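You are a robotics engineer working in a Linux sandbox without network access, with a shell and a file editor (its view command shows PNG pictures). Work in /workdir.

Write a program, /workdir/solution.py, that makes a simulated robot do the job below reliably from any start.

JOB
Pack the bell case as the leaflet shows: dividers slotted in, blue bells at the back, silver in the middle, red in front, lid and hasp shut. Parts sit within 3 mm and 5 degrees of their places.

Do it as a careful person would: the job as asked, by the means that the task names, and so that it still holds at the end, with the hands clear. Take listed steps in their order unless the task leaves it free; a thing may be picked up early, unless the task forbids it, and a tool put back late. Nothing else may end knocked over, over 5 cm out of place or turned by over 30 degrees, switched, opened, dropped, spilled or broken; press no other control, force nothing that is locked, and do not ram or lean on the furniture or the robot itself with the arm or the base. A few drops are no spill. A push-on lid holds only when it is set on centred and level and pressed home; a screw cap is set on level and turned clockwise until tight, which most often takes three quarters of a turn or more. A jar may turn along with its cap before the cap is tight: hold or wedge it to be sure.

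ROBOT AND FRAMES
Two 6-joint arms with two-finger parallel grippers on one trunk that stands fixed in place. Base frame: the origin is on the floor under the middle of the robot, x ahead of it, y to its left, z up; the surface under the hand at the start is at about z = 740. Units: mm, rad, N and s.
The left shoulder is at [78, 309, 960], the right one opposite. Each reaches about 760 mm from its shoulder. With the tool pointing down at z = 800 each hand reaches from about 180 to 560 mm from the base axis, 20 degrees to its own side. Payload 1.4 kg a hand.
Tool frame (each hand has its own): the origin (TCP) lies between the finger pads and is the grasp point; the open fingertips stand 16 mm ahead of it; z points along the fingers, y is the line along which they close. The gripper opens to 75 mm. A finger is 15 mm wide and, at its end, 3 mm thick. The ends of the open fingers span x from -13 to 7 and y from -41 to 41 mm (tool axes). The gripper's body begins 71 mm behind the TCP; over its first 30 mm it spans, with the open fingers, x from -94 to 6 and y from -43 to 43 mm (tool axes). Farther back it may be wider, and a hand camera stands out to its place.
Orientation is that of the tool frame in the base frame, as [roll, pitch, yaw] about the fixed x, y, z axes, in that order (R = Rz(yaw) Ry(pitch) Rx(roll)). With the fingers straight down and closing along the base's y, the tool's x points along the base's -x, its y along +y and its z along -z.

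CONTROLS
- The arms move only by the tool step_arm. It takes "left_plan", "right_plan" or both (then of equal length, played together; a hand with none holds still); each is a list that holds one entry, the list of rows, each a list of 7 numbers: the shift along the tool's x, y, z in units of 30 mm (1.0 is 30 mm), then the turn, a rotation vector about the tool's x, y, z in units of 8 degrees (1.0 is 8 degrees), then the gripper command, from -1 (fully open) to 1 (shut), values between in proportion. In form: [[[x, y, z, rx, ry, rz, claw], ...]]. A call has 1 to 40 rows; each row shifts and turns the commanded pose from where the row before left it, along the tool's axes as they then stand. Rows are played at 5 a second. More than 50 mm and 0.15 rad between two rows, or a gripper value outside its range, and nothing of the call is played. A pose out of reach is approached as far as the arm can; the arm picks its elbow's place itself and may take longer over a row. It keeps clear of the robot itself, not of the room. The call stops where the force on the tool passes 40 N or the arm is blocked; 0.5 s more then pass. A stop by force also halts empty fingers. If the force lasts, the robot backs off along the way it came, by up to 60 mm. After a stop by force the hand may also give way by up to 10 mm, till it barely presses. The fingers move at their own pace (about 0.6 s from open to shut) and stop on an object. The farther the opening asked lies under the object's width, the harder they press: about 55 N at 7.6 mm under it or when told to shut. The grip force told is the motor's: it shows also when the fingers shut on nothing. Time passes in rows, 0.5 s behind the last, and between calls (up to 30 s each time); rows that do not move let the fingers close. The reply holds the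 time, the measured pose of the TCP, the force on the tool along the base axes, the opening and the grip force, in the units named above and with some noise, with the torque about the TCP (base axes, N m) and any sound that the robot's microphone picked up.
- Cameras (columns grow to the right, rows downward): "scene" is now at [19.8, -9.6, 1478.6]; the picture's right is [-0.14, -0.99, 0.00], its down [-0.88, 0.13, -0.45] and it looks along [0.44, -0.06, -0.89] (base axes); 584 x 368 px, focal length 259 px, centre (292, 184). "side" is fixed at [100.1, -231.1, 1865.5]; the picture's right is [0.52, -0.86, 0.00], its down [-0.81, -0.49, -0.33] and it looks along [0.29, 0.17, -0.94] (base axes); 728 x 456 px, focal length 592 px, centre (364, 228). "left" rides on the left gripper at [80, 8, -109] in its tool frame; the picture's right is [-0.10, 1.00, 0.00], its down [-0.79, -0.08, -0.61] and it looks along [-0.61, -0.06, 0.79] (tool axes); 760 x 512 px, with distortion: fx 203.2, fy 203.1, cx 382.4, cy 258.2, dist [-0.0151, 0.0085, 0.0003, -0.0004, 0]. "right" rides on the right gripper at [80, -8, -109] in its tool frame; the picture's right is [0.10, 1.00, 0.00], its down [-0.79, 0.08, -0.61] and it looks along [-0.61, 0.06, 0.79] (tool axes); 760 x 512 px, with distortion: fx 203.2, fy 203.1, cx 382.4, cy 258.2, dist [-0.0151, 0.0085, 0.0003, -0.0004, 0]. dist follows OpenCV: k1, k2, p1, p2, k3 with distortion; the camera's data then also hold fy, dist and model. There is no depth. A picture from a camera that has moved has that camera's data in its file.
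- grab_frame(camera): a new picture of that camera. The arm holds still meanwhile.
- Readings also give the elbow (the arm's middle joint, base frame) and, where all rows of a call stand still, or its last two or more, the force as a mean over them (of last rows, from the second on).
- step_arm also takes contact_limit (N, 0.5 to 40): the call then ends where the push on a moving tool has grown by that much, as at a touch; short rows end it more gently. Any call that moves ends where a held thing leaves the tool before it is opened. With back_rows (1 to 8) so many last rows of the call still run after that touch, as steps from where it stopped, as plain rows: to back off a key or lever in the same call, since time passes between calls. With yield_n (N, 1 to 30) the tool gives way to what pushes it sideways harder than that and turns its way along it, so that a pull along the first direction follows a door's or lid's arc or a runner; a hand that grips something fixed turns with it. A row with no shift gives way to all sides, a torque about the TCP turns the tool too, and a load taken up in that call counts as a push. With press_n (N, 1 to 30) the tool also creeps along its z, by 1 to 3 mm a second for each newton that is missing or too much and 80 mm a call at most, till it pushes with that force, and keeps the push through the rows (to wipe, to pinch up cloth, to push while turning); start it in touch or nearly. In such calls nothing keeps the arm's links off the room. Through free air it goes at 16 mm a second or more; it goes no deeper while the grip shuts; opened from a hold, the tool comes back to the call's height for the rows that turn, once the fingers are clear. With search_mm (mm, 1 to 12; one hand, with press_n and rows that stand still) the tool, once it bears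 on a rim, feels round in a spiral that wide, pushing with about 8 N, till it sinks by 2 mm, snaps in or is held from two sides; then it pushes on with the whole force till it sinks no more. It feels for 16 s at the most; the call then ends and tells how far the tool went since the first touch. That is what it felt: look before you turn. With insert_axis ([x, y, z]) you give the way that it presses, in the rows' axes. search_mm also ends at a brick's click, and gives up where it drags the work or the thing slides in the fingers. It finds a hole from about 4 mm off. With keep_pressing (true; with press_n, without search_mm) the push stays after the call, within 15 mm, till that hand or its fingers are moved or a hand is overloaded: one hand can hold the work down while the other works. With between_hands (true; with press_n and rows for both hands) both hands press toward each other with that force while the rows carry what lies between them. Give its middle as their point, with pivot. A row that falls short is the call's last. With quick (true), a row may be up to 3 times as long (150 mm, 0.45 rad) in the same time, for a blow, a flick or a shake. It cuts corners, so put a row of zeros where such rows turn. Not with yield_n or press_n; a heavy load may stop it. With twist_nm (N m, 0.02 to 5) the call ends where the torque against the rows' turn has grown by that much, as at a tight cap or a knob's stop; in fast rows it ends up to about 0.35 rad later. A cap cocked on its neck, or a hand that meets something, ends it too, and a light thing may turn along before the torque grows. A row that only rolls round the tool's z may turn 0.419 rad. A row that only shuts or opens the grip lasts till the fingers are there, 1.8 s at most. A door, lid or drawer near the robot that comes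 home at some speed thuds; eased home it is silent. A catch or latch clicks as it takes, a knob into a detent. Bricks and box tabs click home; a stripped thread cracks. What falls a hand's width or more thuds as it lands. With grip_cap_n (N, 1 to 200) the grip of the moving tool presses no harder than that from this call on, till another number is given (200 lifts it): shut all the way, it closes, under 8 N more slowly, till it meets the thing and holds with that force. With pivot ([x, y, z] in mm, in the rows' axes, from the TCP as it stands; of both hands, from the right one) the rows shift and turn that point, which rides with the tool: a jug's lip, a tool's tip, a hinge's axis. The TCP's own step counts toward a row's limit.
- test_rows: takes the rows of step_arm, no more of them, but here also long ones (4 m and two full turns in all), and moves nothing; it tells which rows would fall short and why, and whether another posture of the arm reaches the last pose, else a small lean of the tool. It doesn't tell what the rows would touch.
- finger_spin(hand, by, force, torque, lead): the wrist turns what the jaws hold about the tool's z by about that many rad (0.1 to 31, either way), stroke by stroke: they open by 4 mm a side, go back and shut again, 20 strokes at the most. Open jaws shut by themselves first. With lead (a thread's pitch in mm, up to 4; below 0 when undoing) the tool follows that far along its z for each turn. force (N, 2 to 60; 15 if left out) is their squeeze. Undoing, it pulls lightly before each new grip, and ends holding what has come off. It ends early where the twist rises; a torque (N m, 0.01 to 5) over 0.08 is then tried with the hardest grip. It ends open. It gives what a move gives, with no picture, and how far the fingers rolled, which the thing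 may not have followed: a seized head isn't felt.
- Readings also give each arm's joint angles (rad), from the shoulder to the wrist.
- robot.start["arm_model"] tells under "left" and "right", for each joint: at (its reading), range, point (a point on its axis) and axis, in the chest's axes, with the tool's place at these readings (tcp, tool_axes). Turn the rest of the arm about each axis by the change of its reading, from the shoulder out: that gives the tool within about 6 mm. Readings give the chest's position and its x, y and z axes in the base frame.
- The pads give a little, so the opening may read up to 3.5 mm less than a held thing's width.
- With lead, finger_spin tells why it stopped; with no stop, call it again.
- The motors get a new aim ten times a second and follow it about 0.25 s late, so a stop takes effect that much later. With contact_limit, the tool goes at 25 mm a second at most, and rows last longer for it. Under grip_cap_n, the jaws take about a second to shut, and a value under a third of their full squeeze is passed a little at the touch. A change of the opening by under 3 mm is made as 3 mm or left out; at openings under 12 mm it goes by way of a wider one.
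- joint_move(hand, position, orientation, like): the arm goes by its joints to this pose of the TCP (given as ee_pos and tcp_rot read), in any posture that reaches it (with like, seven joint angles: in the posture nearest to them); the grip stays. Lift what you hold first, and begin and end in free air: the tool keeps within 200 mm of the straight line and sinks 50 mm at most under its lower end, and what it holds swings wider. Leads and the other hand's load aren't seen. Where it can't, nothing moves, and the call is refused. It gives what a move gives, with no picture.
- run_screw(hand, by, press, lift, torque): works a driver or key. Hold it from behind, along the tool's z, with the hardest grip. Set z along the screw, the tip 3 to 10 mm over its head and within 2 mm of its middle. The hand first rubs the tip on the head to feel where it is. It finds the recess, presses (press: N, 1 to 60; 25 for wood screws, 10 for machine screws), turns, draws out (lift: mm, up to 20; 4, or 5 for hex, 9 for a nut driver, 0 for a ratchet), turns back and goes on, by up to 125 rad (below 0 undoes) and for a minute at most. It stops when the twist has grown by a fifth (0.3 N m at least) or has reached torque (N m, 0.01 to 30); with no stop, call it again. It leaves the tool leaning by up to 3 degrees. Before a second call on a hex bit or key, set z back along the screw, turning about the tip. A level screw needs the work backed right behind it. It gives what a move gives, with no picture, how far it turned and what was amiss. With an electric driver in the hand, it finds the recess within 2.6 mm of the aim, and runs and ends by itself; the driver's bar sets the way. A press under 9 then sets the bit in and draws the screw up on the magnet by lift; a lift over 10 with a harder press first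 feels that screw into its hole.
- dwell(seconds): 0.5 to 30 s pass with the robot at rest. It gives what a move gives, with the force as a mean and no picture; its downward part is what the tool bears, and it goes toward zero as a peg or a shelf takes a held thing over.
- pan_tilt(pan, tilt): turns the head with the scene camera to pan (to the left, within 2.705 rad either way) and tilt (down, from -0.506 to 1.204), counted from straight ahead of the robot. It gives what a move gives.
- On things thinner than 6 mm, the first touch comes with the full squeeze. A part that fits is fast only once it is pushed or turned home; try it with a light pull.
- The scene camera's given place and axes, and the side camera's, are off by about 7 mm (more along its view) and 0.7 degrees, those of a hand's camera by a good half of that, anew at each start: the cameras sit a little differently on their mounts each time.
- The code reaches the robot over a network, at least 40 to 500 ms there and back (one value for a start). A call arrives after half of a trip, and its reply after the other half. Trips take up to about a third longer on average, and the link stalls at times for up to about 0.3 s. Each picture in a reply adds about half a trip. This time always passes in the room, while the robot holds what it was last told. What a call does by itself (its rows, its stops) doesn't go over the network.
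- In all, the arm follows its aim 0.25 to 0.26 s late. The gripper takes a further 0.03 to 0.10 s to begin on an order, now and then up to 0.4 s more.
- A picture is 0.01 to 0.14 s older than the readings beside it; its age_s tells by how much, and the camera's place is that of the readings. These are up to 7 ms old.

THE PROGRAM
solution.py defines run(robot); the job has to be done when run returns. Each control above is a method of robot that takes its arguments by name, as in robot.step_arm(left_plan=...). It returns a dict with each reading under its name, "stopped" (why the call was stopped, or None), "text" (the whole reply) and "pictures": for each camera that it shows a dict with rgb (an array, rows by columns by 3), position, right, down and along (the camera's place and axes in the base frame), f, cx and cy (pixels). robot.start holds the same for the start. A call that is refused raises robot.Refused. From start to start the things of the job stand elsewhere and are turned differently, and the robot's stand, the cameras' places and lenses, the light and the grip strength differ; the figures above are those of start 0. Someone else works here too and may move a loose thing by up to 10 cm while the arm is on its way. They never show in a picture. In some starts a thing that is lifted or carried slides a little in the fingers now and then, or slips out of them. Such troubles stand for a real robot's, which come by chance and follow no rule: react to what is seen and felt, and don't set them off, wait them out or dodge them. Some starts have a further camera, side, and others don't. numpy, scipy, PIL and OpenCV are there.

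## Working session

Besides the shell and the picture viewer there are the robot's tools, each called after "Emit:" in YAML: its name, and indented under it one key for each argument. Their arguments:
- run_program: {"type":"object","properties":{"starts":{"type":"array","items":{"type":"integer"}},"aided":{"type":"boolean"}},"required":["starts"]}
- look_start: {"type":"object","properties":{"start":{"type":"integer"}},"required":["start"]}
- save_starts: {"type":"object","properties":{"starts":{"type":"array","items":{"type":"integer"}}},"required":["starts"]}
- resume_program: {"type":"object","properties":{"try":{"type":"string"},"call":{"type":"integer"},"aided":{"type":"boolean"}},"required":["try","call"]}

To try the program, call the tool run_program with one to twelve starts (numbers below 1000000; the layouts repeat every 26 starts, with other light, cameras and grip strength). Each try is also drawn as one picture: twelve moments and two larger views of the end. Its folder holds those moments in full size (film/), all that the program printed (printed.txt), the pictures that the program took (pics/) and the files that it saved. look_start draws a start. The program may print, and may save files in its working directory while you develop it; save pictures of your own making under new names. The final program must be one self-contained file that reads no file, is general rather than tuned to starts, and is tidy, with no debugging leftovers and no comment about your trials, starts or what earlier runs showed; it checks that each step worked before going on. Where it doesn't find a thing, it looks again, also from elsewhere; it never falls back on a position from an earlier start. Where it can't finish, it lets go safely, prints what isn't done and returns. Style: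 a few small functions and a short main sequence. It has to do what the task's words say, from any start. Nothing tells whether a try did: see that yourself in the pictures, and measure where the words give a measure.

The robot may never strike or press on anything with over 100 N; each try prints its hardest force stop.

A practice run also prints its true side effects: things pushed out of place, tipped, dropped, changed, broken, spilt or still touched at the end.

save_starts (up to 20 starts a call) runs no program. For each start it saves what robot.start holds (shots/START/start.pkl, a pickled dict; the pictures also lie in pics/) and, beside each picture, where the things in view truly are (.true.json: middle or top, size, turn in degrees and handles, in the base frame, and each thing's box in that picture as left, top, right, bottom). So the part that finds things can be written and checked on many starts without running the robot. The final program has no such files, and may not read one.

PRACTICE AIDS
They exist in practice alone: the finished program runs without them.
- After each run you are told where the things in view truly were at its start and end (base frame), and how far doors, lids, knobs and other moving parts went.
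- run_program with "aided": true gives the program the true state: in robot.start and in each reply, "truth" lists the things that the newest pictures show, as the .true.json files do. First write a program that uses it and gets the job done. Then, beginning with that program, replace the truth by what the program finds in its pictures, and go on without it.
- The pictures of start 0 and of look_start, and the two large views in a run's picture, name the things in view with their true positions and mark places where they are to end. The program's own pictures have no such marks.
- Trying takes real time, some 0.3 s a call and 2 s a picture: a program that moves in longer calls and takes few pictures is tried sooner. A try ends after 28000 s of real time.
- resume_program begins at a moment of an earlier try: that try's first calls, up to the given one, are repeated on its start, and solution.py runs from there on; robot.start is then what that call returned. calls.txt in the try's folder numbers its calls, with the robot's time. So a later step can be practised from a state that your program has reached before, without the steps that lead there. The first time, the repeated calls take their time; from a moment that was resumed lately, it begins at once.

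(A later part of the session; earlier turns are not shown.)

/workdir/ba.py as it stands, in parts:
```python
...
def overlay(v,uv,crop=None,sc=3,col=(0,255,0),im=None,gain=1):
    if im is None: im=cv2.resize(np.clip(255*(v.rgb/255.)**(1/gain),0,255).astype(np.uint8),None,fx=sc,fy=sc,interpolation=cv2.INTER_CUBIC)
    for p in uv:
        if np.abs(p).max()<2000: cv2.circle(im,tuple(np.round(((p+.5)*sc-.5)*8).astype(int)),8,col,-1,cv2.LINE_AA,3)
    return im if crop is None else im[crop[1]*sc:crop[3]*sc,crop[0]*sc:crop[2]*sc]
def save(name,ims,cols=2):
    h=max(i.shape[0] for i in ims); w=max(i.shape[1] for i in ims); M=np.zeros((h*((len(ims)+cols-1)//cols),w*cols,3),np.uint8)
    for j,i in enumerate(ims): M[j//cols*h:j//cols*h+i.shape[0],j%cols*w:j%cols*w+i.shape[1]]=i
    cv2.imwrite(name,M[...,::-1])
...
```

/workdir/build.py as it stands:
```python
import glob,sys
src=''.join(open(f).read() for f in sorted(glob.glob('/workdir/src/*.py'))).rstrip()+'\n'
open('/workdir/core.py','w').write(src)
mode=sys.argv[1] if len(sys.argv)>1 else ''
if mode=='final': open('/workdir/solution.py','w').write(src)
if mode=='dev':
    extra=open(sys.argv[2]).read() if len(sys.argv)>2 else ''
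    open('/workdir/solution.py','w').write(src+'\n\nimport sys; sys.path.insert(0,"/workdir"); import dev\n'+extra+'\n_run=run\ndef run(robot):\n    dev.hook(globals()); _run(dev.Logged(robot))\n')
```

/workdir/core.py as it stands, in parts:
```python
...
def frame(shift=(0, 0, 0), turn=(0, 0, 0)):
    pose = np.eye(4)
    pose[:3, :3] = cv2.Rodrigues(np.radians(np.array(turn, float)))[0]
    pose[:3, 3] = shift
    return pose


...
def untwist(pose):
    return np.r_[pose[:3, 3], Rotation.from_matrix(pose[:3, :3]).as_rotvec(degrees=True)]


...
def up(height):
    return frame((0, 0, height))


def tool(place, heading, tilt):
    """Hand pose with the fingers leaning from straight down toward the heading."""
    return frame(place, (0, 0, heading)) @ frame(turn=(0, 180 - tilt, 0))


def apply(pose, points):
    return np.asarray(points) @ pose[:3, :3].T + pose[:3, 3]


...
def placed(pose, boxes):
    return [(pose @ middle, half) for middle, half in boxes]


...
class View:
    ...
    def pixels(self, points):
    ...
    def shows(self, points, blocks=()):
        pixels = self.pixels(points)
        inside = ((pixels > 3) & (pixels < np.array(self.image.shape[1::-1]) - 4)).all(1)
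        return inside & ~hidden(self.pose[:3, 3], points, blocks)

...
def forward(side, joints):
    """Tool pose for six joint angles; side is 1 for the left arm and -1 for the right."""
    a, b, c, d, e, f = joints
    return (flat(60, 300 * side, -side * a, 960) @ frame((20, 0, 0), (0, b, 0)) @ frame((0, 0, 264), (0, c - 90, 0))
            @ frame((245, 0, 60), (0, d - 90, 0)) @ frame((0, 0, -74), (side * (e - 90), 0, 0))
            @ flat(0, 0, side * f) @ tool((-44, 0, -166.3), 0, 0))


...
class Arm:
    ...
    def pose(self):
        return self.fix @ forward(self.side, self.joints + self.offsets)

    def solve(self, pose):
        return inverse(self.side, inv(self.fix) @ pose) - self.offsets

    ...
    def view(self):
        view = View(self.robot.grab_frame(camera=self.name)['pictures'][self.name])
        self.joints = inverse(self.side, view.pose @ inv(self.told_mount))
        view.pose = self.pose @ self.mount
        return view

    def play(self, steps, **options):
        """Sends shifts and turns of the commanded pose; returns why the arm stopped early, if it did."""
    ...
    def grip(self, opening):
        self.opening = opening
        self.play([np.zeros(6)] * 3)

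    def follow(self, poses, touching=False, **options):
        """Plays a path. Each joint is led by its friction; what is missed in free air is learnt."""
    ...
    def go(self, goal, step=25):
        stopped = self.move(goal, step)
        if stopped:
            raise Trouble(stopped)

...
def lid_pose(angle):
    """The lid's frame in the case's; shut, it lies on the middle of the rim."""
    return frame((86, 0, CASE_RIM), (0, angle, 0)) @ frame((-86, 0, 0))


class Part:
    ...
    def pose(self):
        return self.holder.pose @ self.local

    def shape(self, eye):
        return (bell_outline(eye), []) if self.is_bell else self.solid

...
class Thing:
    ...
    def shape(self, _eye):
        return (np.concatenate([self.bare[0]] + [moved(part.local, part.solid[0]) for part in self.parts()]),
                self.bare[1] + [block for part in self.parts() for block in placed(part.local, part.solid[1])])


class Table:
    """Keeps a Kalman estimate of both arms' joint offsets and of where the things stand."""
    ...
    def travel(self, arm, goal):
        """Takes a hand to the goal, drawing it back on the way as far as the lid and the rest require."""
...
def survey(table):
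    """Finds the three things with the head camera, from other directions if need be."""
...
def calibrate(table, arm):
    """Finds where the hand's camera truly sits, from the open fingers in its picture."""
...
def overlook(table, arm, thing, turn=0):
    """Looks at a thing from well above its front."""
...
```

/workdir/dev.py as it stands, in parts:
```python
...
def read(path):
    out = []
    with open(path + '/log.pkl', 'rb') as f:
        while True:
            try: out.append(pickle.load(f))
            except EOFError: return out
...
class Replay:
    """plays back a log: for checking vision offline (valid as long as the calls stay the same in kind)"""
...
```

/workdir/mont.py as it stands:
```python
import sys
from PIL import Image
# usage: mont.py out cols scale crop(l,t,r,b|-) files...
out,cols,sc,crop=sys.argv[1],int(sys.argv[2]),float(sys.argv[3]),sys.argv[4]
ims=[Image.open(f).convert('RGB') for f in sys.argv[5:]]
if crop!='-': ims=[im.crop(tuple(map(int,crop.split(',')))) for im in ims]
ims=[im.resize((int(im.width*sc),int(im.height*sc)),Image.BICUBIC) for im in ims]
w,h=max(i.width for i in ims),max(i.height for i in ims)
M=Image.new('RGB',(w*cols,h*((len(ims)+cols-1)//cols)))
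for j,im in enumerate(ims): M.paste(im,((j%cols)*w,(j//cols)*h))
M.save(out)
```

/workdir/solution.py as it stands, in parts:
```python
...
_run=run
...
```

View /workdir/runs/007_start0/film.png

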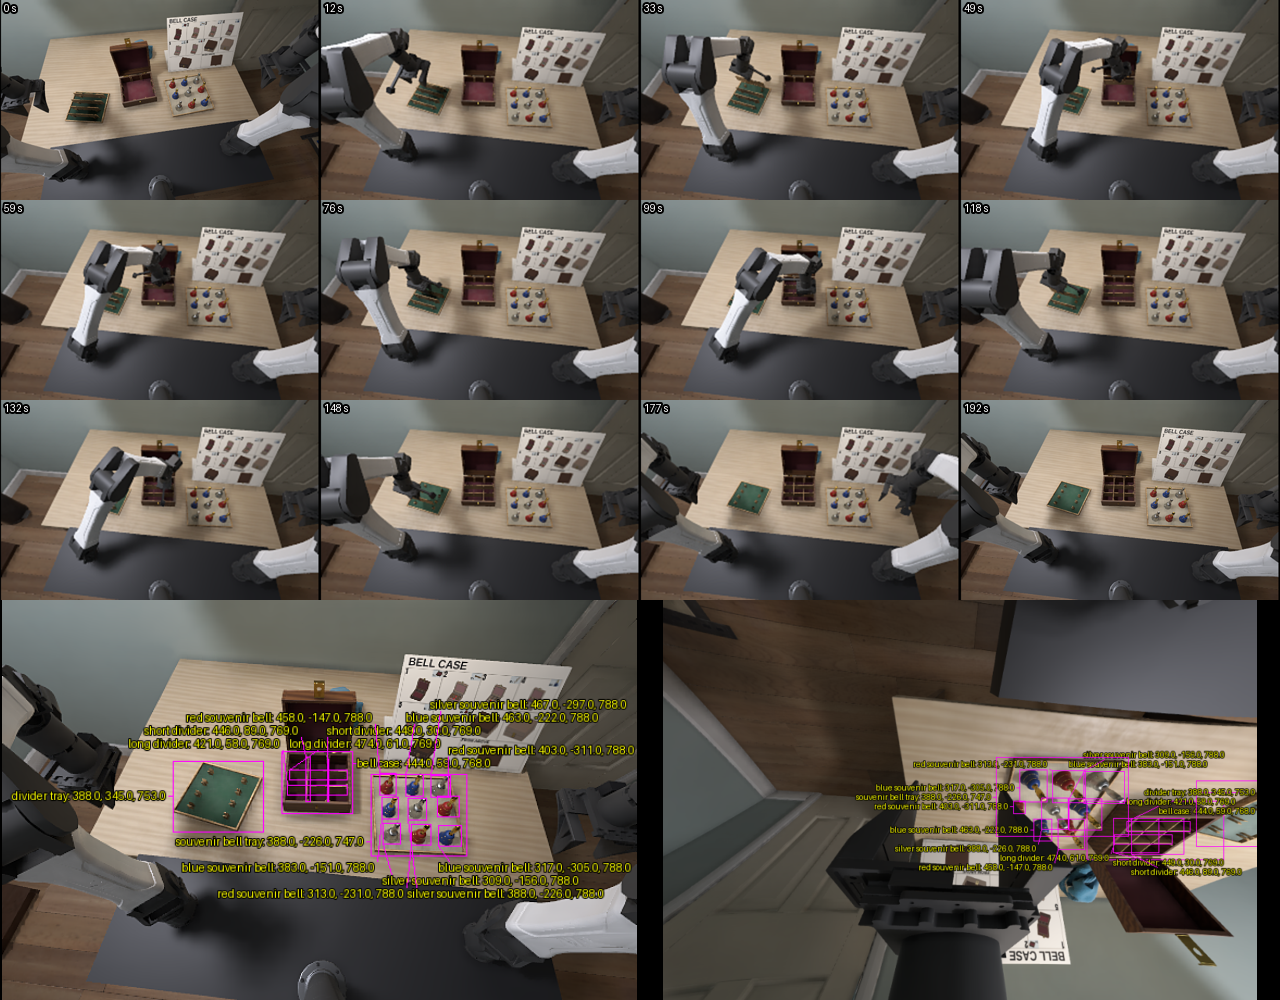

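```bash
cd /workdir && cat > ov.py <<'E'
"""replays a run with core.py and draws the fitted edges: ov.py rundir call,call,... [crop] [scale]"""
import sys,dev,core,ba,numpy as np,cv2,importlib.util
d=sys.argv[1]; want=[int(x) for x in sys.argv[2].split(',')]; crop=tuple(map(int,sys.argv[3].split(','))) if len(sys.argv)>3 else (200,60,560,330); sc=int(sys.argv[4]) if len(sys.argv)>4 else 2
sp=importlib.util.spec_from_file_location('sol',d+'/solution.py'); S=importlib.util.module_from_spec(sp); sp.loader.exec_module(S)
R=dev.Replay(d); ims={}; of=S.fit
def fit(view,shape,pose_at,size,blocks,*a,**k):
    x,q=of(view,shape,pose_at,size,blocks,*a,**k)
    if R.n in want:
        T=pose_at(x); e,own=shape(S.apply(S.inv(T),view.pose[:3,3])); P=S.apply(T,e[:,0]); P=P[view.shows(P,S.placed(T,own)+list(blocks))]
        class V: rgb=next(iter(R.L[R.n][2]['pictures'].values()))['rgb']
        first=R.n not in ims
        ims[R.n]=ba.overlay(V,view.pixels(P),None,sc,(0,255,0) if first else (0,255,255),ims.get(R.n),1.4)
    return x,q
S.fit=fit
def note(*w):
    if R.n>max(want): raise IndexError
S.note=note
try: S._run(R)
except IndexError: pass
ba.save('v/a.png',[ims[n][crop[1]*sc:crop[3]*sc,crop[0]*sc:crop[2]*sc] for n in want if n in ims],2 if len(want)<5 else 3)
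E
python3 ov.py runs/007_start0 25,27,86,88
```

```text
(no output)
```

View /workdir/v/a.png

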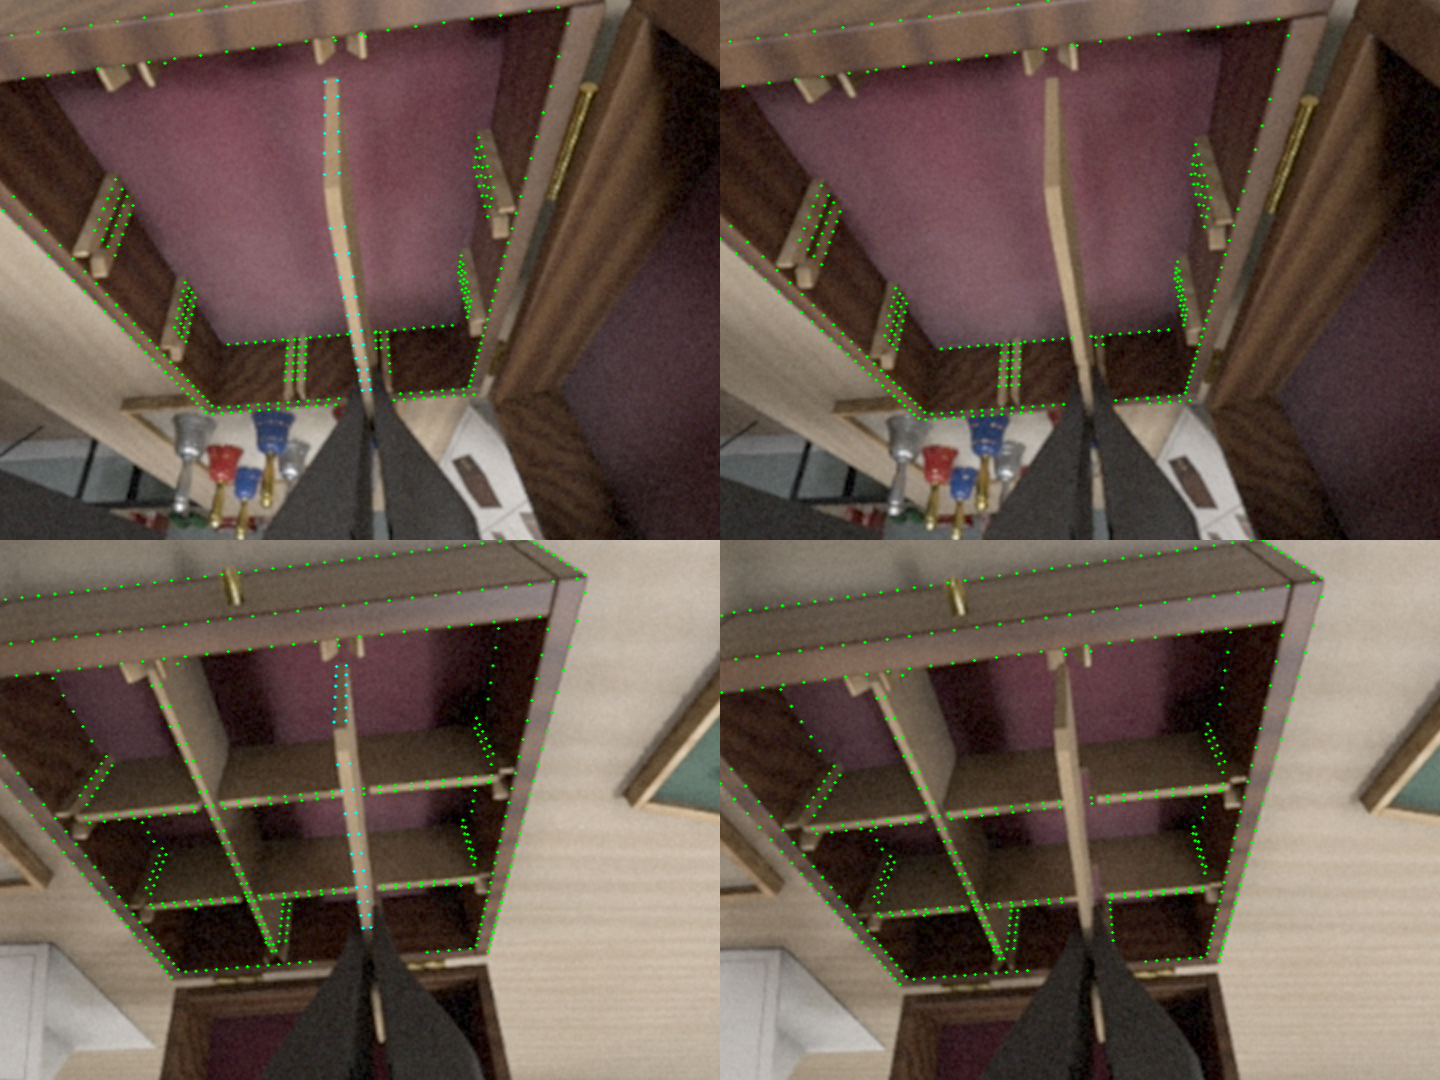

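```bash
cd /workdir && python3 - <<'E'
import dev
L=dev.read('runs/007_start0')
for i in list(range(14,21))+list(range(27,37))+list(range(50,57))+list(range(88,98)):
    n,k,r=L[i]
    if n=='step_arm': print(i,len(k['left_plan'][0]),r['clock'],r['left_ee_pos'],r['left_force'],r.get('left_mean force'),r['left_wrist_torque'],[l for l in r['text'].split('\n') if 'sound' in l or 'hear' in l])
E
cat runs/007_start0/calls.txt | sed -n 30,42p | cut -c1-150
```

```text
15 6 24.8 [445.8, 328.6, 784.3] [1.8, -0.1, 1.9] [0.16, 0.41, 1.7] [-0.04, 0.01, 0.01] []
16 3 25.9 [446.1, 331.0, 783.6] [-1.3, -0.5, 0.8] [-1.79, -0.43, 0.7] [-0.01, -0.03, -0.01] []
17 3 27.1 [445.1, 330.9, 783.3] [2.6, 0.8, -0.5] [2.97, -0.29, -1.17] [-0.01, 0.01, -0.04] []
18 3 28.3 [445.3, 331.6, 784.8] [-0.3, 0.4, -1.4] [0.58, -0.56, -0.87] [-0.01, 0.03, 0.0] []
19 3 29.4 [444.9, 331.1, 783.7] [-0.4, 0.3, -0.9] [0.88, -0.4, -0.66] [0.0, 0.01, -0.02] []
20 3 30.8 [445.5, 331.2, 783.6] [0.7, -0.2, 0.1] [1.88, -0.34, -0.05] [-0.02, -0.03, 0.0] []
28 3 47.4 [476.4, 59.2, 835.1] [0.3, 0.1, 0.0] [2.11, -1.01, 0.84] [0.03, 0.05, 0.02] []
29 3 48.5 [476.7, 60.8, 833.8] [-2.8, 0.3, -0.1] [-7.12, 3.23, -0.39] [-0.05, 0.0, -0.02] []
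30 3 49.7 [476.9, 59.6, 834.4] [2.0, -1.5, -1.2] [2.39, -1.09, -0.63] [0.01, -0.02, 0.04] []
31 3 50.8 [478.0, 60.3, 835.1] [2.4, -2.0, 0.3] [5.48, -2.49, -0.52] [0.0, -0.02, -0.04] []
32 3 52.0 [475.9, 59.7, 835.1] [0.6, -0.4, -1.9] [3.19, -1.48, -0.56] [0.02, -0.02, 0.0] []
33 5 53.5 [477.8, 60.6, 829.2] [-0.3, -0.9, 2.0] [-0.18, -0.25, 2.46] [0.03, 0.01, 0.07] []
34 8 55.7 [476.3, 59.0, 826.4] [0.9, 1.4, 6.2] [0.81, 1.0, 6.69] [-0.34, 0.07, -0.04] []
35 13 58.9 [475.9, 59.2, 789.5] [-0.8, 0.3, 1.1] [-0.12, 0.42, 2.37] [0.01, 0.08, -0.01] []
36 3 60.3 [475.5, 59.6, 787.8] [-0.4, 1.1, 1.0] [-2.77, 1.57, 1.5] [-0.01, 0.08, -0.01] []
51 3 90.9 [425.0, 55.3, 838.6] [3.3, -1.5, -0.3] [3.54, -2.49, 0.0] [-0.01, 0.0, -0.01] []
52 3 92.1 [424.2, 56.1, 838.5] [-3.3, 2.7, -0.8] [-3.24, 2.58, -0.03] [0.01, -0.07, -0.03] []
53 5 93.6 [424.5, 54.2, 832.2] [2.3, -0.8, 2.4] [1.57, -0.25, 2.95] [-0.2, 0.01, -0.08] []
54 7 95.6 [424.3, 56.2, 813.7] [4.3, -2.9, 0.2] [2.05, -1.09, 0.8] [0.04, 0.09, 0.07] []
55 9 98.0 [423.1, 54.7, 788.4] [-0.3, 0.2, 0.4] [0.09, 0.31, 0.54] [0.03, 0.0, -0.03] []
56 3 99.3 [424.1, 54.1, 788.4] [-0.2, -0.2, 1.0] [0.67, -0.36, 0.63] [-0.02, 0.03, 0.02] []
89 3 154.7 [445.5, 90.3, 834.2] [0.6, -1.1, 0.6] [2.3, -1.8, 0.49] [0.01, 0.03, -0.02] []
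90 3 155.8 [445.8, 89.9, 835.1] [-2.7, 1.0, -0.8] [-3.98, 2.23, -0.66] [-0.01, 0.03, -0.02] []
91 3 157.0 [446.4, 88.9, 835.4] [-2.6, 1.7, 0.3] [-3.05, 2.11, -0.89] [-0.01, 0.0, 0.03] []
92 3 158.1 [447.1, 90.4, 836.2] [-6.4, 2.7, -2.0] [-0.58, 0.11, -1.71] [-0.07, -0.06, 0.02] []
93 3 159.3 [447.2, 88.5, 835.2] [0.9, -0.8, 0.6] [0.66, -0.61, 1.04] [0.04, 0.02, 0.02] []
94 5 160.8 [448.1, 89.7, 830.8] [0.0, 0.3, 4.2] [-1.29, 0.0, 3.96] [0.0, -0.24, -0.01] []
95 8 163.0 [447.5, 88.9, 829.3] [-0.6, -1.5, 8.6] [-1.43, -0.42, 9.23] [0.04, -0.47, 0.05] []
96 14 166.4 [446.1, 89.7, 787.5] [0.0, -1.0, 1.0] [1.26, -1.12, 1.88] [0.12, 0.13, 0.07] []
97 3 167.7 [446.9, 90.2, 787.0] [0.2, -2.2, -0.1] [0.77, -1.24, 0.94] [0.03, 0.04, 0.05] []
30 49.7 s step_arm
31 50.8 s step_arm
32 52.0 s step_arm
33 53.5 s step_arm
34 55.7 s step_arm
35 58.9 s step_arm
36 60.3 s step_arm
37 62.4 s step_arm
38 62.5 s grab_frame
39 71.0 s step_arm
40 71.1 s grab_frame
41 72.8 s step_arm
42 72.9 s grab_frame
```

```bash
cd /workdir && cat > x_servo.py <<'E'
def run(robot):
    table=Table(robot); arm=table.left; rng=np.random.default_rng(1); robot.loud=1
    T0=tool((430,120,1000),-30,45)
    T0=tool((330,300,830),-40,25)
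    arm.go(up(100)@T0); arm.go(T0)
    def send(qs):
        steps=[]
        for aim in qs:
            steps.append(untwist(inv(forward(1,arm.aim))@forward(1,aim))); arm.aim=aim
        arm.play(steps+[np.zeros(6)]*2)
    w=arm.drag.copy(); sag=arm.sag.copy()
    def ramp(q,k,n): 
        a=q+sag+k*w*np.sign(q-arm.joints); a0=arm.aim; return [a0+(a-a0)*(i+1)/n for i in range(n)]
    def dith(q,A,n,hold=1): return [q+sag+A*w*(-1)**i*(1-i/n) for i in range(n+1) for _ in range(hold)]
    S={'jump':lambda q:ramp(q,1,1),'ramp4':lambda q:ramp(q,1,4),'ramp.6':lambda q:ramp(q,.6,3),'none':lambda q:ramp(q,0,1),
       'd2':lambda q:dith(q,2,8),'d3':lambda q:dith(q,3,12),'d2h':lambda q:dith(q,2,6,2),'d1.3':lambda q:dith(q,1.3,8)}
    for name,f in S.items():
        E=[];Q=[]
        for i in range(12):
            T=frame(rng.normal(size=3)*1.3)@T0; q=arm.solve(T); send(f(q)); E.append(arm.pose[:3,3]-T[:3,3]); Q.append(arm.joints-q)
        note(name,np.mean(E,0),np.std(E,0)*10,np.mean(Q,0)*10,np.std(Q,0)*10)
    for step in (2,4,8):
        E=[]
        for i in range(8):
            T=frame(rng.normal(size=3)*1.3)@T0; arm.go(up(25)@frame(rng.normal(size=3)*1.3)@T); arm.go(T,step); E.append(arm.pose[:3,3]-T[:3,3])
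        note('descent',step,np.mean(E,0),np.std(E,0)*10,arm.drag*10,arm.sag*10)
E
python3 build.py dev x_servo.py
```

```text
(no output)
```

Emit:
run_program:
  starts: [4]

```text
start 4: the program ran to its end; ended at 341 s after 146 calls; force stops 0; side effects: none; picture: runs/008_start4/film.png
truly, at the start (base frame, mm): bell case middle [503.0, 170.0, 768.0], turned -83.0 degrees; long divider middle [515.0, 441.0, 767.0], turned -88.0 degrees; short divider middle [435.0, 438.0, 767.0], turned -88.0 degrees; long divider middle [475.0, 440.0, 767.0], turned -88.0 degrees; short divider middle [395.0, 437.0, 767.0], turned -88.0 degrees; blue souvenir bell middle [511.0, -118.0, 788.0], turned 86.0 degrees; blue souvenir bell middle [357.0, -183.0, 788.0], turned 86.0 degrees; blue souvenir bell middle [441.0, -38.0, 788.0], turned 86.0 degrees; silver souvenir bell middle [367.0, -33.0, 788.0], turned 86.0 degrees; silver souvenir bell middle [506.0, -193.0, 788.0], turned 86.0 degrees; silver souvenir bell middle [436.0, -113.0, 788.0], turned 86.0 degrees; red souvenir bell middle [431.0, -188.0, 788.0], turned 86.0 degrees; red souvenir bell middle [516.0, -43.0, 788.0], turned 86.0 degrees; red souvenir bell middle [362.0, -108.0, 788.0], turned 86.0 degrees; brass hasp middle [636.0, 188.0, 991.0], turned to 80.0 degrees (shut 0.0, open 100.0); bell case lid middle [640.0, 188.0, 877.0], turned to 100.0 degrees (shut 0.0, open 100.0)
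truly, at the end (base frame, mm): bell case middle [503.0, 170.0, 768.0], turned -83.0 degrees; long divider middle [515.0, 441.0, 767.0], turned -88.0 degrees; short divider middle [435.0, 438.0, 767.0], turned -88.0 degrees; long divider middle [475.0, 440.0, 767.0], turned -88.0 degrees; short divider middle [395.0, 437.0, 767.0], turned -88.0 degrees; blue souvenir bell middle [511.0, -118.0, 788.0], turned 86.0 degrees; blue souvenir bell middle [357.0, -183.0, 788.0], turned 86.0 degrees; blue souvenir bell middle [441.0, -38.0, 788.0], turned 86.0 degrees; silver souvenir bell middle [367.0, -33.0, 788.0], turned 86.0 degrees; silver souvenir bell middle [506.0, -193.0, 788.0], turned 86.0 degrees; silver souvenir bell middle [436.0, -113.0, 788.0], turned 86.0 degrees; red souvenir bell middle [431.0, -188.0, 788.0], turned 86.0 degrees; red souvenir bell middle [516.0, -43.0, 788.0], turned 86.0 degrees; red souvenir bell middle [362.0, -108.0, 788.0], turned 86.0 degrees; divider tray middle [455.0, 439.0, 753.0], turned -88.0 degrees; bell case lid middle [640.0, 188.0, 877.0], turned to 100.0 degrees (shut 0.0, open 100.0)
truly, parts that move: brass hasp turns from 0 (shut) to 100 (open) degrees: 80 at the start, 80 to 80 on the way, 80 at the end; bell case lid turns from 0 (shut) to 100 (open) degrees: 100 at the start, 100 to 100 on the way, 100 at the end
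 14 jump [-1.1 -0.2 -0.5] [7.8 6.6 5.7] [ 0.5 -0.8  1.9 -0.2  0.8  1.6] [1.5 1.3 1.1 1.3 1.6 1.4]
 26 ramp4 [-0.8  0.0 -0.4] [7.6 5.4 6.2] [0.1 0.3 0.7 0.4 0.7 1.6] [1.0 1.6 2.3 2.4 1.4 2.0]
 38 ramp.6 [-1.2 -0.2 -0.8] [8.1 4.2 8.1] [ 0.6 -1.1  3.2 -2.1  1.0  2.7] [0.9 2.0 1.9 1.6 0.9 1.0]
 50 none [-1.4 -0.3 -0.2] [9.1 7.1 8.5] [ 0.7 -1.7  2.1  0.5  0.8  1.0] [1.4 1.8 2.1 1.7 0.8 2.0]
 62 d2 [-1.2 -0.5 -0.5] [5.2 4.5 4.7] [ 1.6 -1.1  2.2 -0.7  1.6  2.8] [0.9 1.0 0.9 1.4 0.6 1.5]
 74 d3 [-0.3 -0.5  0.1] [6.9 4.3 3.9] [ 1.4 -0.8  0.6 -0.4  1.2  3.2] [1.1 0.7 1.1 1.6 1.0 1.7]
 86 d2h [ 0.6 -0.5  0.6] [4.8 4.0 4.9] [ 1.4 -0.1 -1.7  0.9  0.7  2.8] [0.6 1.5 1.1 1.3 0.8 1.0]
 98 d1.3 [ 0.1 -1.1  0.3] [5.8 3.4 5.6] [ 3.0 -0.6 -0.2 -0.4  2.1  6.0] [0.9 1.5 1.0 1.2 0.8 1.0]
114 descent 2 [-0.1  0.1 -0.1] [3.8 8.1 5.8] [1.5 3.1 1.8 2.3 1.7 1.5] [-1.4  1.1  1.8  0.5 -0.9 -3.0]
130 descent 4 [0.0 0.2 0.3] [5.4 5.2 4.1] [1.2 3.3 2.2 2.9 1.0 1.8] [-0.5  2.1  3.1 -3.5  0.5 -2.6]
146 descent 8 [-0.0 -0.4 -0.0] [3.3 6.3 6.1] [1.1 3.4 2.5 3.5 1.6 1.4] [-2.3 -0.0  2.1 -1.3 -0.3 -3.7]
```

```bash
cd /workdir && cat > x_lid.py <<'E'
def hasp_pose(lid,hasp): return lid_pose(lid)@frame((-88,0,11),(0,hasp,0))
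def run(robot):
    table=Table(robot); arm=table.left; robot.loud=1
    for a in table.arms: a.go(tool((240, 480 * a.side, 960), 0, 0))
    survey(table); calibrate(table,arm); overlook(table,arm,table.rack); overlook(table,arm,table.case)
    C=table.case.pose
    def truth(tag):
        T=robot.grab_frame(camera='scene')['truth']; robot.grab_frame(camera='left')
        print(tag,[{k:v for k,v in t.items() if k not in('size','foot_top_z','box')} for t in T if 'lid' in t['name'] or 'hasp' in t['name']])
    def at(lid,tilt): return C@tool(apply(hasp_pose(lid,80),(0,0,-28)),0,tilt)
    arm.opening=50
    table.travel(arm,at(100,55)@up(-70)); truth('before'); arm.go(at(100,55),10); truth('at')
    arm.opening=0; arm.play([np.zeros(6)]*6,grip_cap_n=10); note(arm.gap)
    for a0,a1 in ((100,85),(85,70),(70,55)):
        arm.follow([at(a,55) for a in np.linspace(a0,a1,10)[1:]],touching=True); note(a1,untwist(inv(at(a1,55))@arm.pose),robot.dwell(seconds=.5)['left_mean force'],arm.gap)
    truth('55')
    arm.grip(50); print(robot.dwell(seconds=2)['text'].split('\n')[-2:]); truth('free')
    arm.go(arm.pose@up(-70)); truth('end')
E
python3 build.py dev x_lid.py
```

```text
(no output)
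```

Emit:
run_program:
  starts: [0]
  aided: true

```text
start 0: the program ran to its end; ended at 42 s after 32 calls; force stops 0; side effects: none; picture: runs/009_start0/film.png
truly, at the start (base frame, mm): bell case middle [443.0, 59.0, 768.0], turned -86.0 degrees; long divider middle [447.0, 333.0, 767.0], turned -101.0 degrees; short divider middle [368.0, 349.0, 767.0], turned -101.0 degrees; long divider middle [407.0, 341.0, 767.0], turned -101.0 degrees; short divider middle [329.0, 357.0, 767.0], turned -101.0 degrees; blue souvenir bell middle [463.0, -222.0, 788.0], turned 93.0 degrees; blue souvenir bell middle [317.0, -305.0, 788.0], turned 93.0 degrees; blue souvenir bell middle [383.0, -151.0, 788.0], turned 93.0 degrees; silver souvenir bell middle [309.0, -156.0, 788.0], turned 93.0 degrees; silver souvenir bell middle [467.0, -297.0, 788.0], turned 93.0 degrees; silver souvenir bell middle [388.0, -226.0, 788.0], turned 93.0 degrees; red souvenir bell middle [403.0, -311.0, 788.0], turned -112.0 degrees; red souvenir bell middle [458.0, -147.0, 788.0], turned 93.0 degrees; red souvenir bell middle [313.0, -231.0, 788.0], turned 93.0 degrees; divider tray middle [388.0, 345.0, 753.0], turned -101.0 degrees; souvenir bell tray middle [388.0, -226.0, 747.0], turned -87.0 degrees
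truly, at the end (base frame, mm): bell case middle [445.0, 60.0, 768.0], turned -87.0 degrees; long divider middle [447.0, 333.0, 767.0], turned -101.0 degrees; short divider middle [368.0, 349.0, 767.0], turned -101.0 degrees; long divider middle [407.0, 341.0, 767.0], turned -101.0 degrees; short divider middle [329.0, 357.0, 767.0], turned -101.0 degrees; blue souvenir bell middle [463.0, -222.0, 788.0], turned 93.0 degrees; blue souvenir bell middle [317.0, -305.0, 788.0], turned 93.0 degrees; blue souvenir bell middle [383.0, -151.0, 788.0], turned 93.0 degrees; silver souvenir bell middle [309.0, -156.0, 788.0], turned 93.0 degrees; silver souvenir bell middle [467.0, -297.0, 788.0], turned 93.0 degrees; silver souvenir bell middle [388.0, -226.0, 788.0], turned 93.0 degrees; red souvenir bell middle [403.0, -311.0, 788.0], turned -112.0 degrees; red souvenir bell middle [458.0, -147.0, 788.0], turned 93.0 degrees; red souvenir bell middle [313.0, -231.0, 788.0], turned 93.0 degrees; brass hasp middle [427.0, 59.0, 964.0], turned to 80.1 degrees (shut 0.0, open 100.0); bell case lid middle [511.0, 63.0, 886.0], turned to 54.6 degrees (shut 0.0, open 100.0)
truly, parts that move: bell case lid turns from 0 (shut) to 100 (open) degrees: 100 at the start, 54.6 to 100 on the way, 54.6 at the end; brass hasp turns from 0 (shut) to 100 (open) degrees: 80 at the start, 80 to 80.1 on the way, 80.1 at the end
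 22.10 15
  6 calibrate 0.91 [ 1.4  5.1  8.1 -0.1  0.1 -0.0]
  6 travel left 1 37.66 15
  8 look left rack 0.61 [ 9.4  0.9 -0.1 -1.3  2.6  2.4] 4.43
  8 travel left 1 40.75 15
 10 look left case 0.68 [ 2.7 -3.0 -3.7  0.7 -0.3  0.2] 3.25
 10 travel left 1 32.96 15
before [{'name': 'brass hasp', 'centre': [577.0, 69.0, 991.0], 'moves': 'turns', 'axis': [-0.07, 1.0, 0.0], 'pivot': [576.0, 69.0, 966.0], 'now': 80.0, 'shut_open': [0.0, 100.0]}, {'name': 'bell case lid', 'centre': [581.0, 69.0, 877.0], 'handles': [[588.0, 20.0, 963.0]], 'moves': 'turns', 'axis': [-0.07, 1.0, 0.0], 'pivot': [534.0, 66.0, 796.0], 'now': 100.0, 'shut_open': [0.0, 100.0]}]
at [{'name': 'brass hasp', 'centre': [577.0, 69.0, 991.0], 'moves': 'turns', 'axis': [-0.07, 1.0, 0.0], 'pivot': [576.0, 69.0, 966.0], 'now': 80.0, 'shut_open': [0.0, 100.0]}, {'name': 'bell case lid', 'centre': [581.0, 69.0, 877.0], 'handles': [[588.0, 20.0, 963.0]], 'moves': 'turns', 'axis': [-0.07, 1.0, 0.0], 'pivot': [534.0, 66.0, 796.0], 'now': 100.0, 'shut_open': [0.0, 100.0]}]
 17 25.40
 19 85 [-4.1  2.4  3.6 -0.5 -0.8 -0.3] [ 3.6 -1.3  0.8] 25.40
 21 70 [-4.6  1.2  3.0 -1.1 -1.1 -1.0] [ 2.9 -0.8  0.0] 25.70
 23 55 [-4.9  0.2  2.0 -0.5 -0.9 -1.1] [ 3.2 -1.1 -0.1] 25.70
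55 [{'name': 'brass hasp', 'centre': [427.0, 59.0, 964.0], 'moves': 'turns', 'axis': [-0.06, 1.0, 0.0], 'pivot': [444.0, 60.0, 946.0], 'now': 80.1, 'shut_open': [0.0, 100.0]}, {'name': 'bell case lid', 'centre': [511.0, 63.0, 886.0], 'handles': [[455.0, 10.0, 949.0]], 'moves': 'turns', 'axis': [-0.06, 1.0, 0.0], 'pivot': [536.0, 65.0, 796.0], 'now': 54.6, 'shut_open': [0.0, 100.0]}]
['chest axes: [[1.0, 0.0, 0.0], [0.0, 1.0, 0.0], [0.0, 0.0, 1.0]]', 'head pan, tilt: [0.099, 1.08]']
free [{'name': 'brass hasp', 'centre': [427.0, 59.0, 964.0], 'moves': 'turns', 'axis': [-0.06, 1.0, 0.0], 'pivot': [444.0, 60.0, 946.0], 'now': 80.1, 'shut_open': [0.0, 100.0]}, {'name': 'bell case lid', 'centre': [511.0, 63.0, 886.0], 'handles': [[455.0, 10.0, 949.0]], 'moves': 'turns', 'axis': [-0.06, 1.0, 0.0], 'pivot': [536.0, 65.0, 796.0], 'now': 54.6, 'shut_open': [0.0, 100.0]}]
end [{'name': 'brass hasp', 'centre': [427.0, 59.0, 964.0], 'moves': 'turns', 'axis': [-0.06, 1.0, 0.0], 'pivot': [444.0, 60.0, 946.0], 'now': 80.1, 'shut_open': [0.0, 100.0]}, {'name': 'bell case lid', 'centre': [511.0, 63.0, 886.0], 'handles': [[455.0, 10.0, 949.0]], 'moves': 'turns', 'axis': [-0.06, 1.0, 0.0], 'pivot': [536.0, 65.0, 796.0], 'now': 54.6, 'shut_open': [0.0, 100.0]}]
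```

```bash
cd /workdir && ls runs/009_start0/pics/*left.png | tail -5 | xargs python3 mont.py v/a.png 3 1.4 190,90,570,400 && python3 - <<'E'
import dev
for i,(n,k,r) in enumerate(dev.read('runs/009_start0')):
    if 'left_force' in r and i>12: print(i,n,r['left_force'],r['left_wrist_torque'],r['left_grip_force'],r['left_finger_gap'])
E
```

```text
14 step_arm [-3.5, 1.8, -0.8] [0.02, -0.03, 0.04] 0.0 49.9
17 step_arm [-2.6, 2.5, 0.1] [0.03, -0.12, 0.0] 13.9 25.4
18 step_arm [5.9, -3.7, 1.5] [0.12, 0.0, -0.02] 13.2 25.4
19 dwell [3.3, -1.7, 0.5] [0.04, -0.03, -0.05] 13.3 25.4
20 step_arm [3.4, -0.6, -0.2] [-0.14, -0.02, -0.06] 10.3 25.7
21 dwell [4.4, -0.6, 1.3] [-0.15, -0.04, -0.06] 9.9 25.7
22 step_arm [2.7, -1.5, -0.5] [-0.14, -0.07, -0.06] 10.3 25.7
23 dwell [3.1, -0.8, -0.3] [-0.13, -0.08, -0.04] 10.2 25.7
26 step_arm [2.4, -0.8, 0.4] [-0.08, -0.09, 0.03] 0.0 49.7
27 dwell [1.4, -1.1, -0.1] [-0.02, -0.07, 0.05] 0.0 49.7
30 step_arm [0.4, 0.5, -1.1] [-0.03, 0.02, -0.07] 0.1 49.7
```

View /workdir/v/a.png

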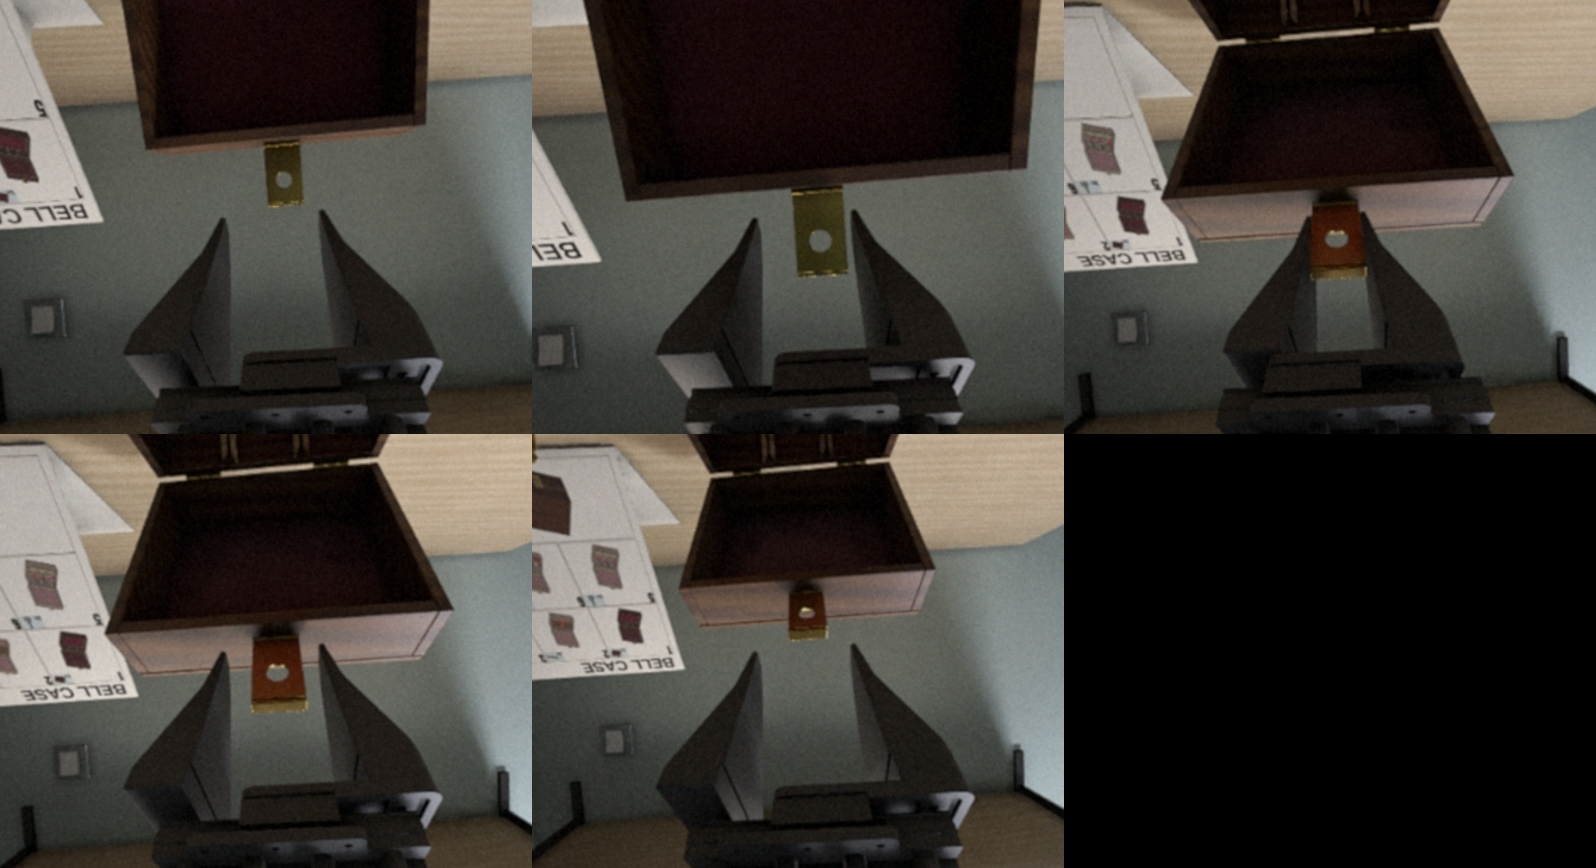

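```bash
cd /workdir && cat > x_lid.py <<'E'
def hasp_pose(lid,hasp): return lid_pose(lid)@frame((-88,0,11),(0,hasp,0))
def run(robot):
    table=Table(robot); arm=table.left
    for a in table.arms: a.go(tool((240, 480 * a.side, 960), 0, 0))
    survey(table); calibrate(table,arm); overlook(table,arm,table.rack); overlook(table,arm,table.case); robot.loud=1
    C=table.case.pose
    def truth(tag):
        T=robot.grab_frame(camera='left')['truth']
        print(tag,[(t['name'][-4:],t.get('now'),t['centre']) for t in T if 'case' in t['name'] or 'hasp' in t['name']])
    def at(lid,tilt): return C@tool(apply(hasp_pose(lid,80),(0,0,-28)),0,tilt)
    def snd(r): return [l for l in r['text'].split('\n') if not l.startswith(('left','right','chest','head','clock'))]
    arm.opening=50
    table.travel(arm,at(100,55)@up(-70)); arm.go(at(100,55),10)
    for a0,a1 in ((100,30),(30,10),(10,-2)):
        arm.opening=0; arm.play([np.zeros(6)]*6,grip_cap_n=10)
        arm.follow([at(a,55) for a in np.linspace(a0,a1,int((a0-a1)/2.5))[1:]],touching=True); r=robot.dwell(seconds=.5); note(a1,untwist(inv(at(a1,55))@arm.pose),r['left_mean force'],arm.gap,snd(r))
        arm.grip(50); truth('free')
    arm.go(arm.pose@up(-50)); truth('end'); arm.grip(14)
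    def push(h,tilt=45): return C@tool(apply(hasp_pose(0,h),(-2,0,-32)),0,tilt)@frame((0,0,-16))
    arm.go(push(110)); truth('pre')
    for h0,h1 in ((110,70),(70,40),(40,20),(20,5),(5,-5),(-5,-15)):
        arm.follow([push(a) for a in np.linspace(h0,h1,8)[1:]],touching=True); r=robot.dwell(seconds=.5); note(h1,apply(inv(C)@arm.pose,(0,0,16)),r['left_mean force'],snd(r)); truth('')
    for k in range(1,5):
        arm.follow([C@frame((8*k,0,0))@inv(C)@push(-15)]*3,touching=True); r=robot.dwell(seconds=.5); note(k,apply(inv(C)@arm.pose,(0,0,16)),r['left_mean force'],snd(r)); truth('')
    arm.go(push(20)@up(-60)); truth('end')
E
python3 build.py dev x_lid.py
```

```text
(no output)
```

Emit:
run_program:
  starts: [0]
  aided: true

```text
start 0: the program ran to its end; ended at 89 s after 64 calls; force stops 0; side effects: case is still touched; case hasp is still touched; picture: runs/010_start0/film.png
truly, at the start (base frame, mm): bell case middle [443.0, 59.0, 768.0], turned -86.0 degrees; long divider middle [447.0, 333.0, 767.0], turned -101.0 degrees; short divider middle [368.0, 349.0, 767.0], turned -101.0 degrees; long divider middle [407.0, 341.0, 767.0], turned -101.0 degrees; short divider middle [329.0, 357.0, 767.0], turned -101.0 degrees; blue souvenir bell middle [463.0, -222.0, 788.0], turned 93.0 degrees; blue souvenir bell middle [317.0, -305.0, 788.0], turned 93.0 degrees; blue souvenir bell middle [383.0, -151.0, 788.0], turned 93.0 degrees; silver souvenir bell middle [309.0, -156.0, 788.0], turned 93.0 degrees; silver souvenir bell middle [467.0, -297.0, 788.0], turned 93.0 degrees; silver souvenir bell middle [388.0, -226.0, 788.0], turned 93.0 degrees; red souvenir bell middle [403.0, -311.0, 788.0], turned -112.0 degrees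; red souvenir bell middle [458.0, -147.0, 788.0], turned 93.0 degrees; red souvenir bell middle [313.0, -231.0, 788.0], turned 93.0 degrees; divider tray middle [388.0, 345.0, 753.0], turned -101.0 degrees; souvenir bell tray middle [388.0, -226.0, 747.0], turned -87.0 degrees
truly, at the end (base frame, mm): bell case middle [418.0, 66.0, 768.0], turned -88.0 degrees; long divider middle [447.0, 333.0, 767.0], turned -101.0 degrees; short divider middle [368.0, 349.0, 767.0], turned -101.0 degrees; long divider middle [407.0, 341.0, 767.0], turned -101.0 degrees; short divider middle [329.0, 357.0, 767.0], turned -101.0 degrees; blue souvenir bell middle [463.0, -222.0, 788.0], turned 93.0 degrees; blue souvenir bell middle [317.0, -305.0, 788.0], turned 93.0 degrees; blue souvenir bell middle [383.0, -151.0, 788.0], turned 93.0 degrees; silver souvenir bell middle [309.0, -156.0, 788.0], turned 93.0 degrees; silver souvenir bell middle [467.0, -297.0, 788.0], turned 93.0 degrees; silver souvenir bell middle [388.0, -226.0, 788.0], turned 93.0 degrees; red souvenir bell middle [403.0, -311.0, 788.0], turned -112.0 degrees; red souvenir bell middle [458.0, -147.0, 788.0], turned 93.0 degrees; red souvenir bell middle [313.0, -231.0, 788.0], turned 93.0 degrees; brass hasp middle [316.0, 62.0, 830.0], turned to 59.4 degrees (shut 0.0, open 100.0); bell case lid middle [429.0, 66.0, 843.0], turned to 10.1 degrees (shut 0.0, open 100.0)
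truly, parts that move: bell case lid turns from 0 (shut) to 100 (open) degrees: 100 at the start, -0 to 100 on the way, 10.1 at the end; brass hasp turns from 0 (shut) to 100 (open) degrees: 80 at the start, 59.3 to 80.2 on the way, 59.4 at the end
0] [1.1 0.4 1.1] 25.70 []
free [('case', None, [442.0, 60.0, 768.0]), ('hasp', 80.1, [364.0, 55.0, 900.0]), (' lid', 29.1, [473.0, 62.0, 867.0])]
 20 10 [-2.3 -2.6  0.3 -0.1 -0.5 -0.4] [ 0.7 -0.2  1.3] 25.90 []
free [('case', None, [442.0, 60.0, 768.0]), ('hasp', 80.2, [338.0, 53.0, 836.0]), (' lid', 9.2, [452.0, 61.0, 842.0])]
 25 -2 [-4.9 -0.9 -3.5 -0.2 -0.6 -0.1] [-2.7  2.4  6.3] 25.90 []
free [('case', None, [442.0, 61.0, 768.0]), ('hasp', 80.0, [334.0, 54.0, 804.0]), (' lid', -0.0, [446.0, 61.0, 828.0])]
end [('case', None, [442.0, 61.0, 768.0]), ('hasp', 80.0, [334.0, 54.0, 804.0]), (' lid', -0.0, [446.0, 61.0, 828.0])]
pre [('case', None, [451.0, 61.0, 768.0]), ('hasp', 76.7, [344.0, 55.0, 809.0]), (' lid', 1.6, [456.0, 61.0, 831.0])]
 34 70 [-98.5   0.5  41.5] [-7.5  2.9 10.2] []
 [('case', None, [451.0, 61.0, 768.0]), ('hasp', 75.3, [344.0, 55.0, 802.0]), (' lid', -0.0, [455.0, 61.0, 828.0])]
 37 40 [-86.7  -1.5  36.7] [-12.6   2.5  13.8] []
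 [('case', None, [461.0, 59.0, 768.0]), ('hasp', 62.2, [355.0, 54.0, 797.0]), (' lid', -0.0, [465.0, 60.0, 828.0])]
 40 20 [-74.9  -1.7  18.9] [-4.5  2.2  4.3] []
 [('case', None, [462.0, 59.0, 768.0]), ('hasp', 59.4, [357.0, 54.0, 796.0]), (' lid', -0.0, [466.0, 60.0, 828.0])]
 43 5 [-72.4  -1.1  16.9] [-8.2  2.5  5.3] []
 [('case', None, [462.0, 59.0, 768.0]), ('hasp', 59.4, [357.0, 54.0, 796.0]), (' lid', -0.0, [466.0, 60.0, 828.0])]
 46 -5 [-66.1  -2.2  16.7] [-7.3  0.8  5.5] []
 [('case', None, [469.0, 59.0, 768.0]), ('hasp', 59.4, [363.0, 53.0, 796.0]), (' lid', -0.0, [472.0, 59.0, 828.0])]
 49 -15 [-61.4  -1.6  16.7] [-8.1  2.3  4.8] []
 [('case', None, [474.0, 59.0, 768.0]), ('hasp', 59.4, [368.0, 54.0, 796.0]), (' lid', -0.0, [477.0, 59.0, 828.0])]
 52 1 [-53.4  -1.7  16.7] [-6.9  2.4  4.1] []
 [('case', None, [482.0, 60.0, 768.0]), ('hasp', 59.3, [376.0, 54.0, 796.0]), (' lid', -0.0, [485.0, 60.0, 828.0])]
 55 2 [-47.3  -1.7  16.7] [-7.0  1.8  4.6] []
 [('case', None, [488.0, 60.0, 768.0]), ('hasp', 59.3, [382.0, 54.0, 796.0]), (' lid', -0.0, [491.0, 60.0, 828.0])]
 58 3 [-40.1  -1.8  16.6] [-7.8  1.4  4.4] []
 [('case', None, [495.0, 60.0, 768.0]), ('hasp', 59.3, [389.0, 54.0, 796.0]), (' lid', -0.0, [498.0, 60.0, 828.0])]
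 61 4 [-32.0  -1.8  16.6] [-7.5  2.0  4.1] []
 [('case', None, [503.0, 60.0, 768.0]), ('hasp', 59.3, [397.0, 55.0, 796.0]), (' lid', -0.0, [506.0, 61.0, 828.0])]
end [('case', None, [418.0, 66.0, 768.0]), ('hasp', 59.4, [316.0, 62.0, 830.0]), (' lid', 10.1, [429.0, 66.0, 843.0])]
```

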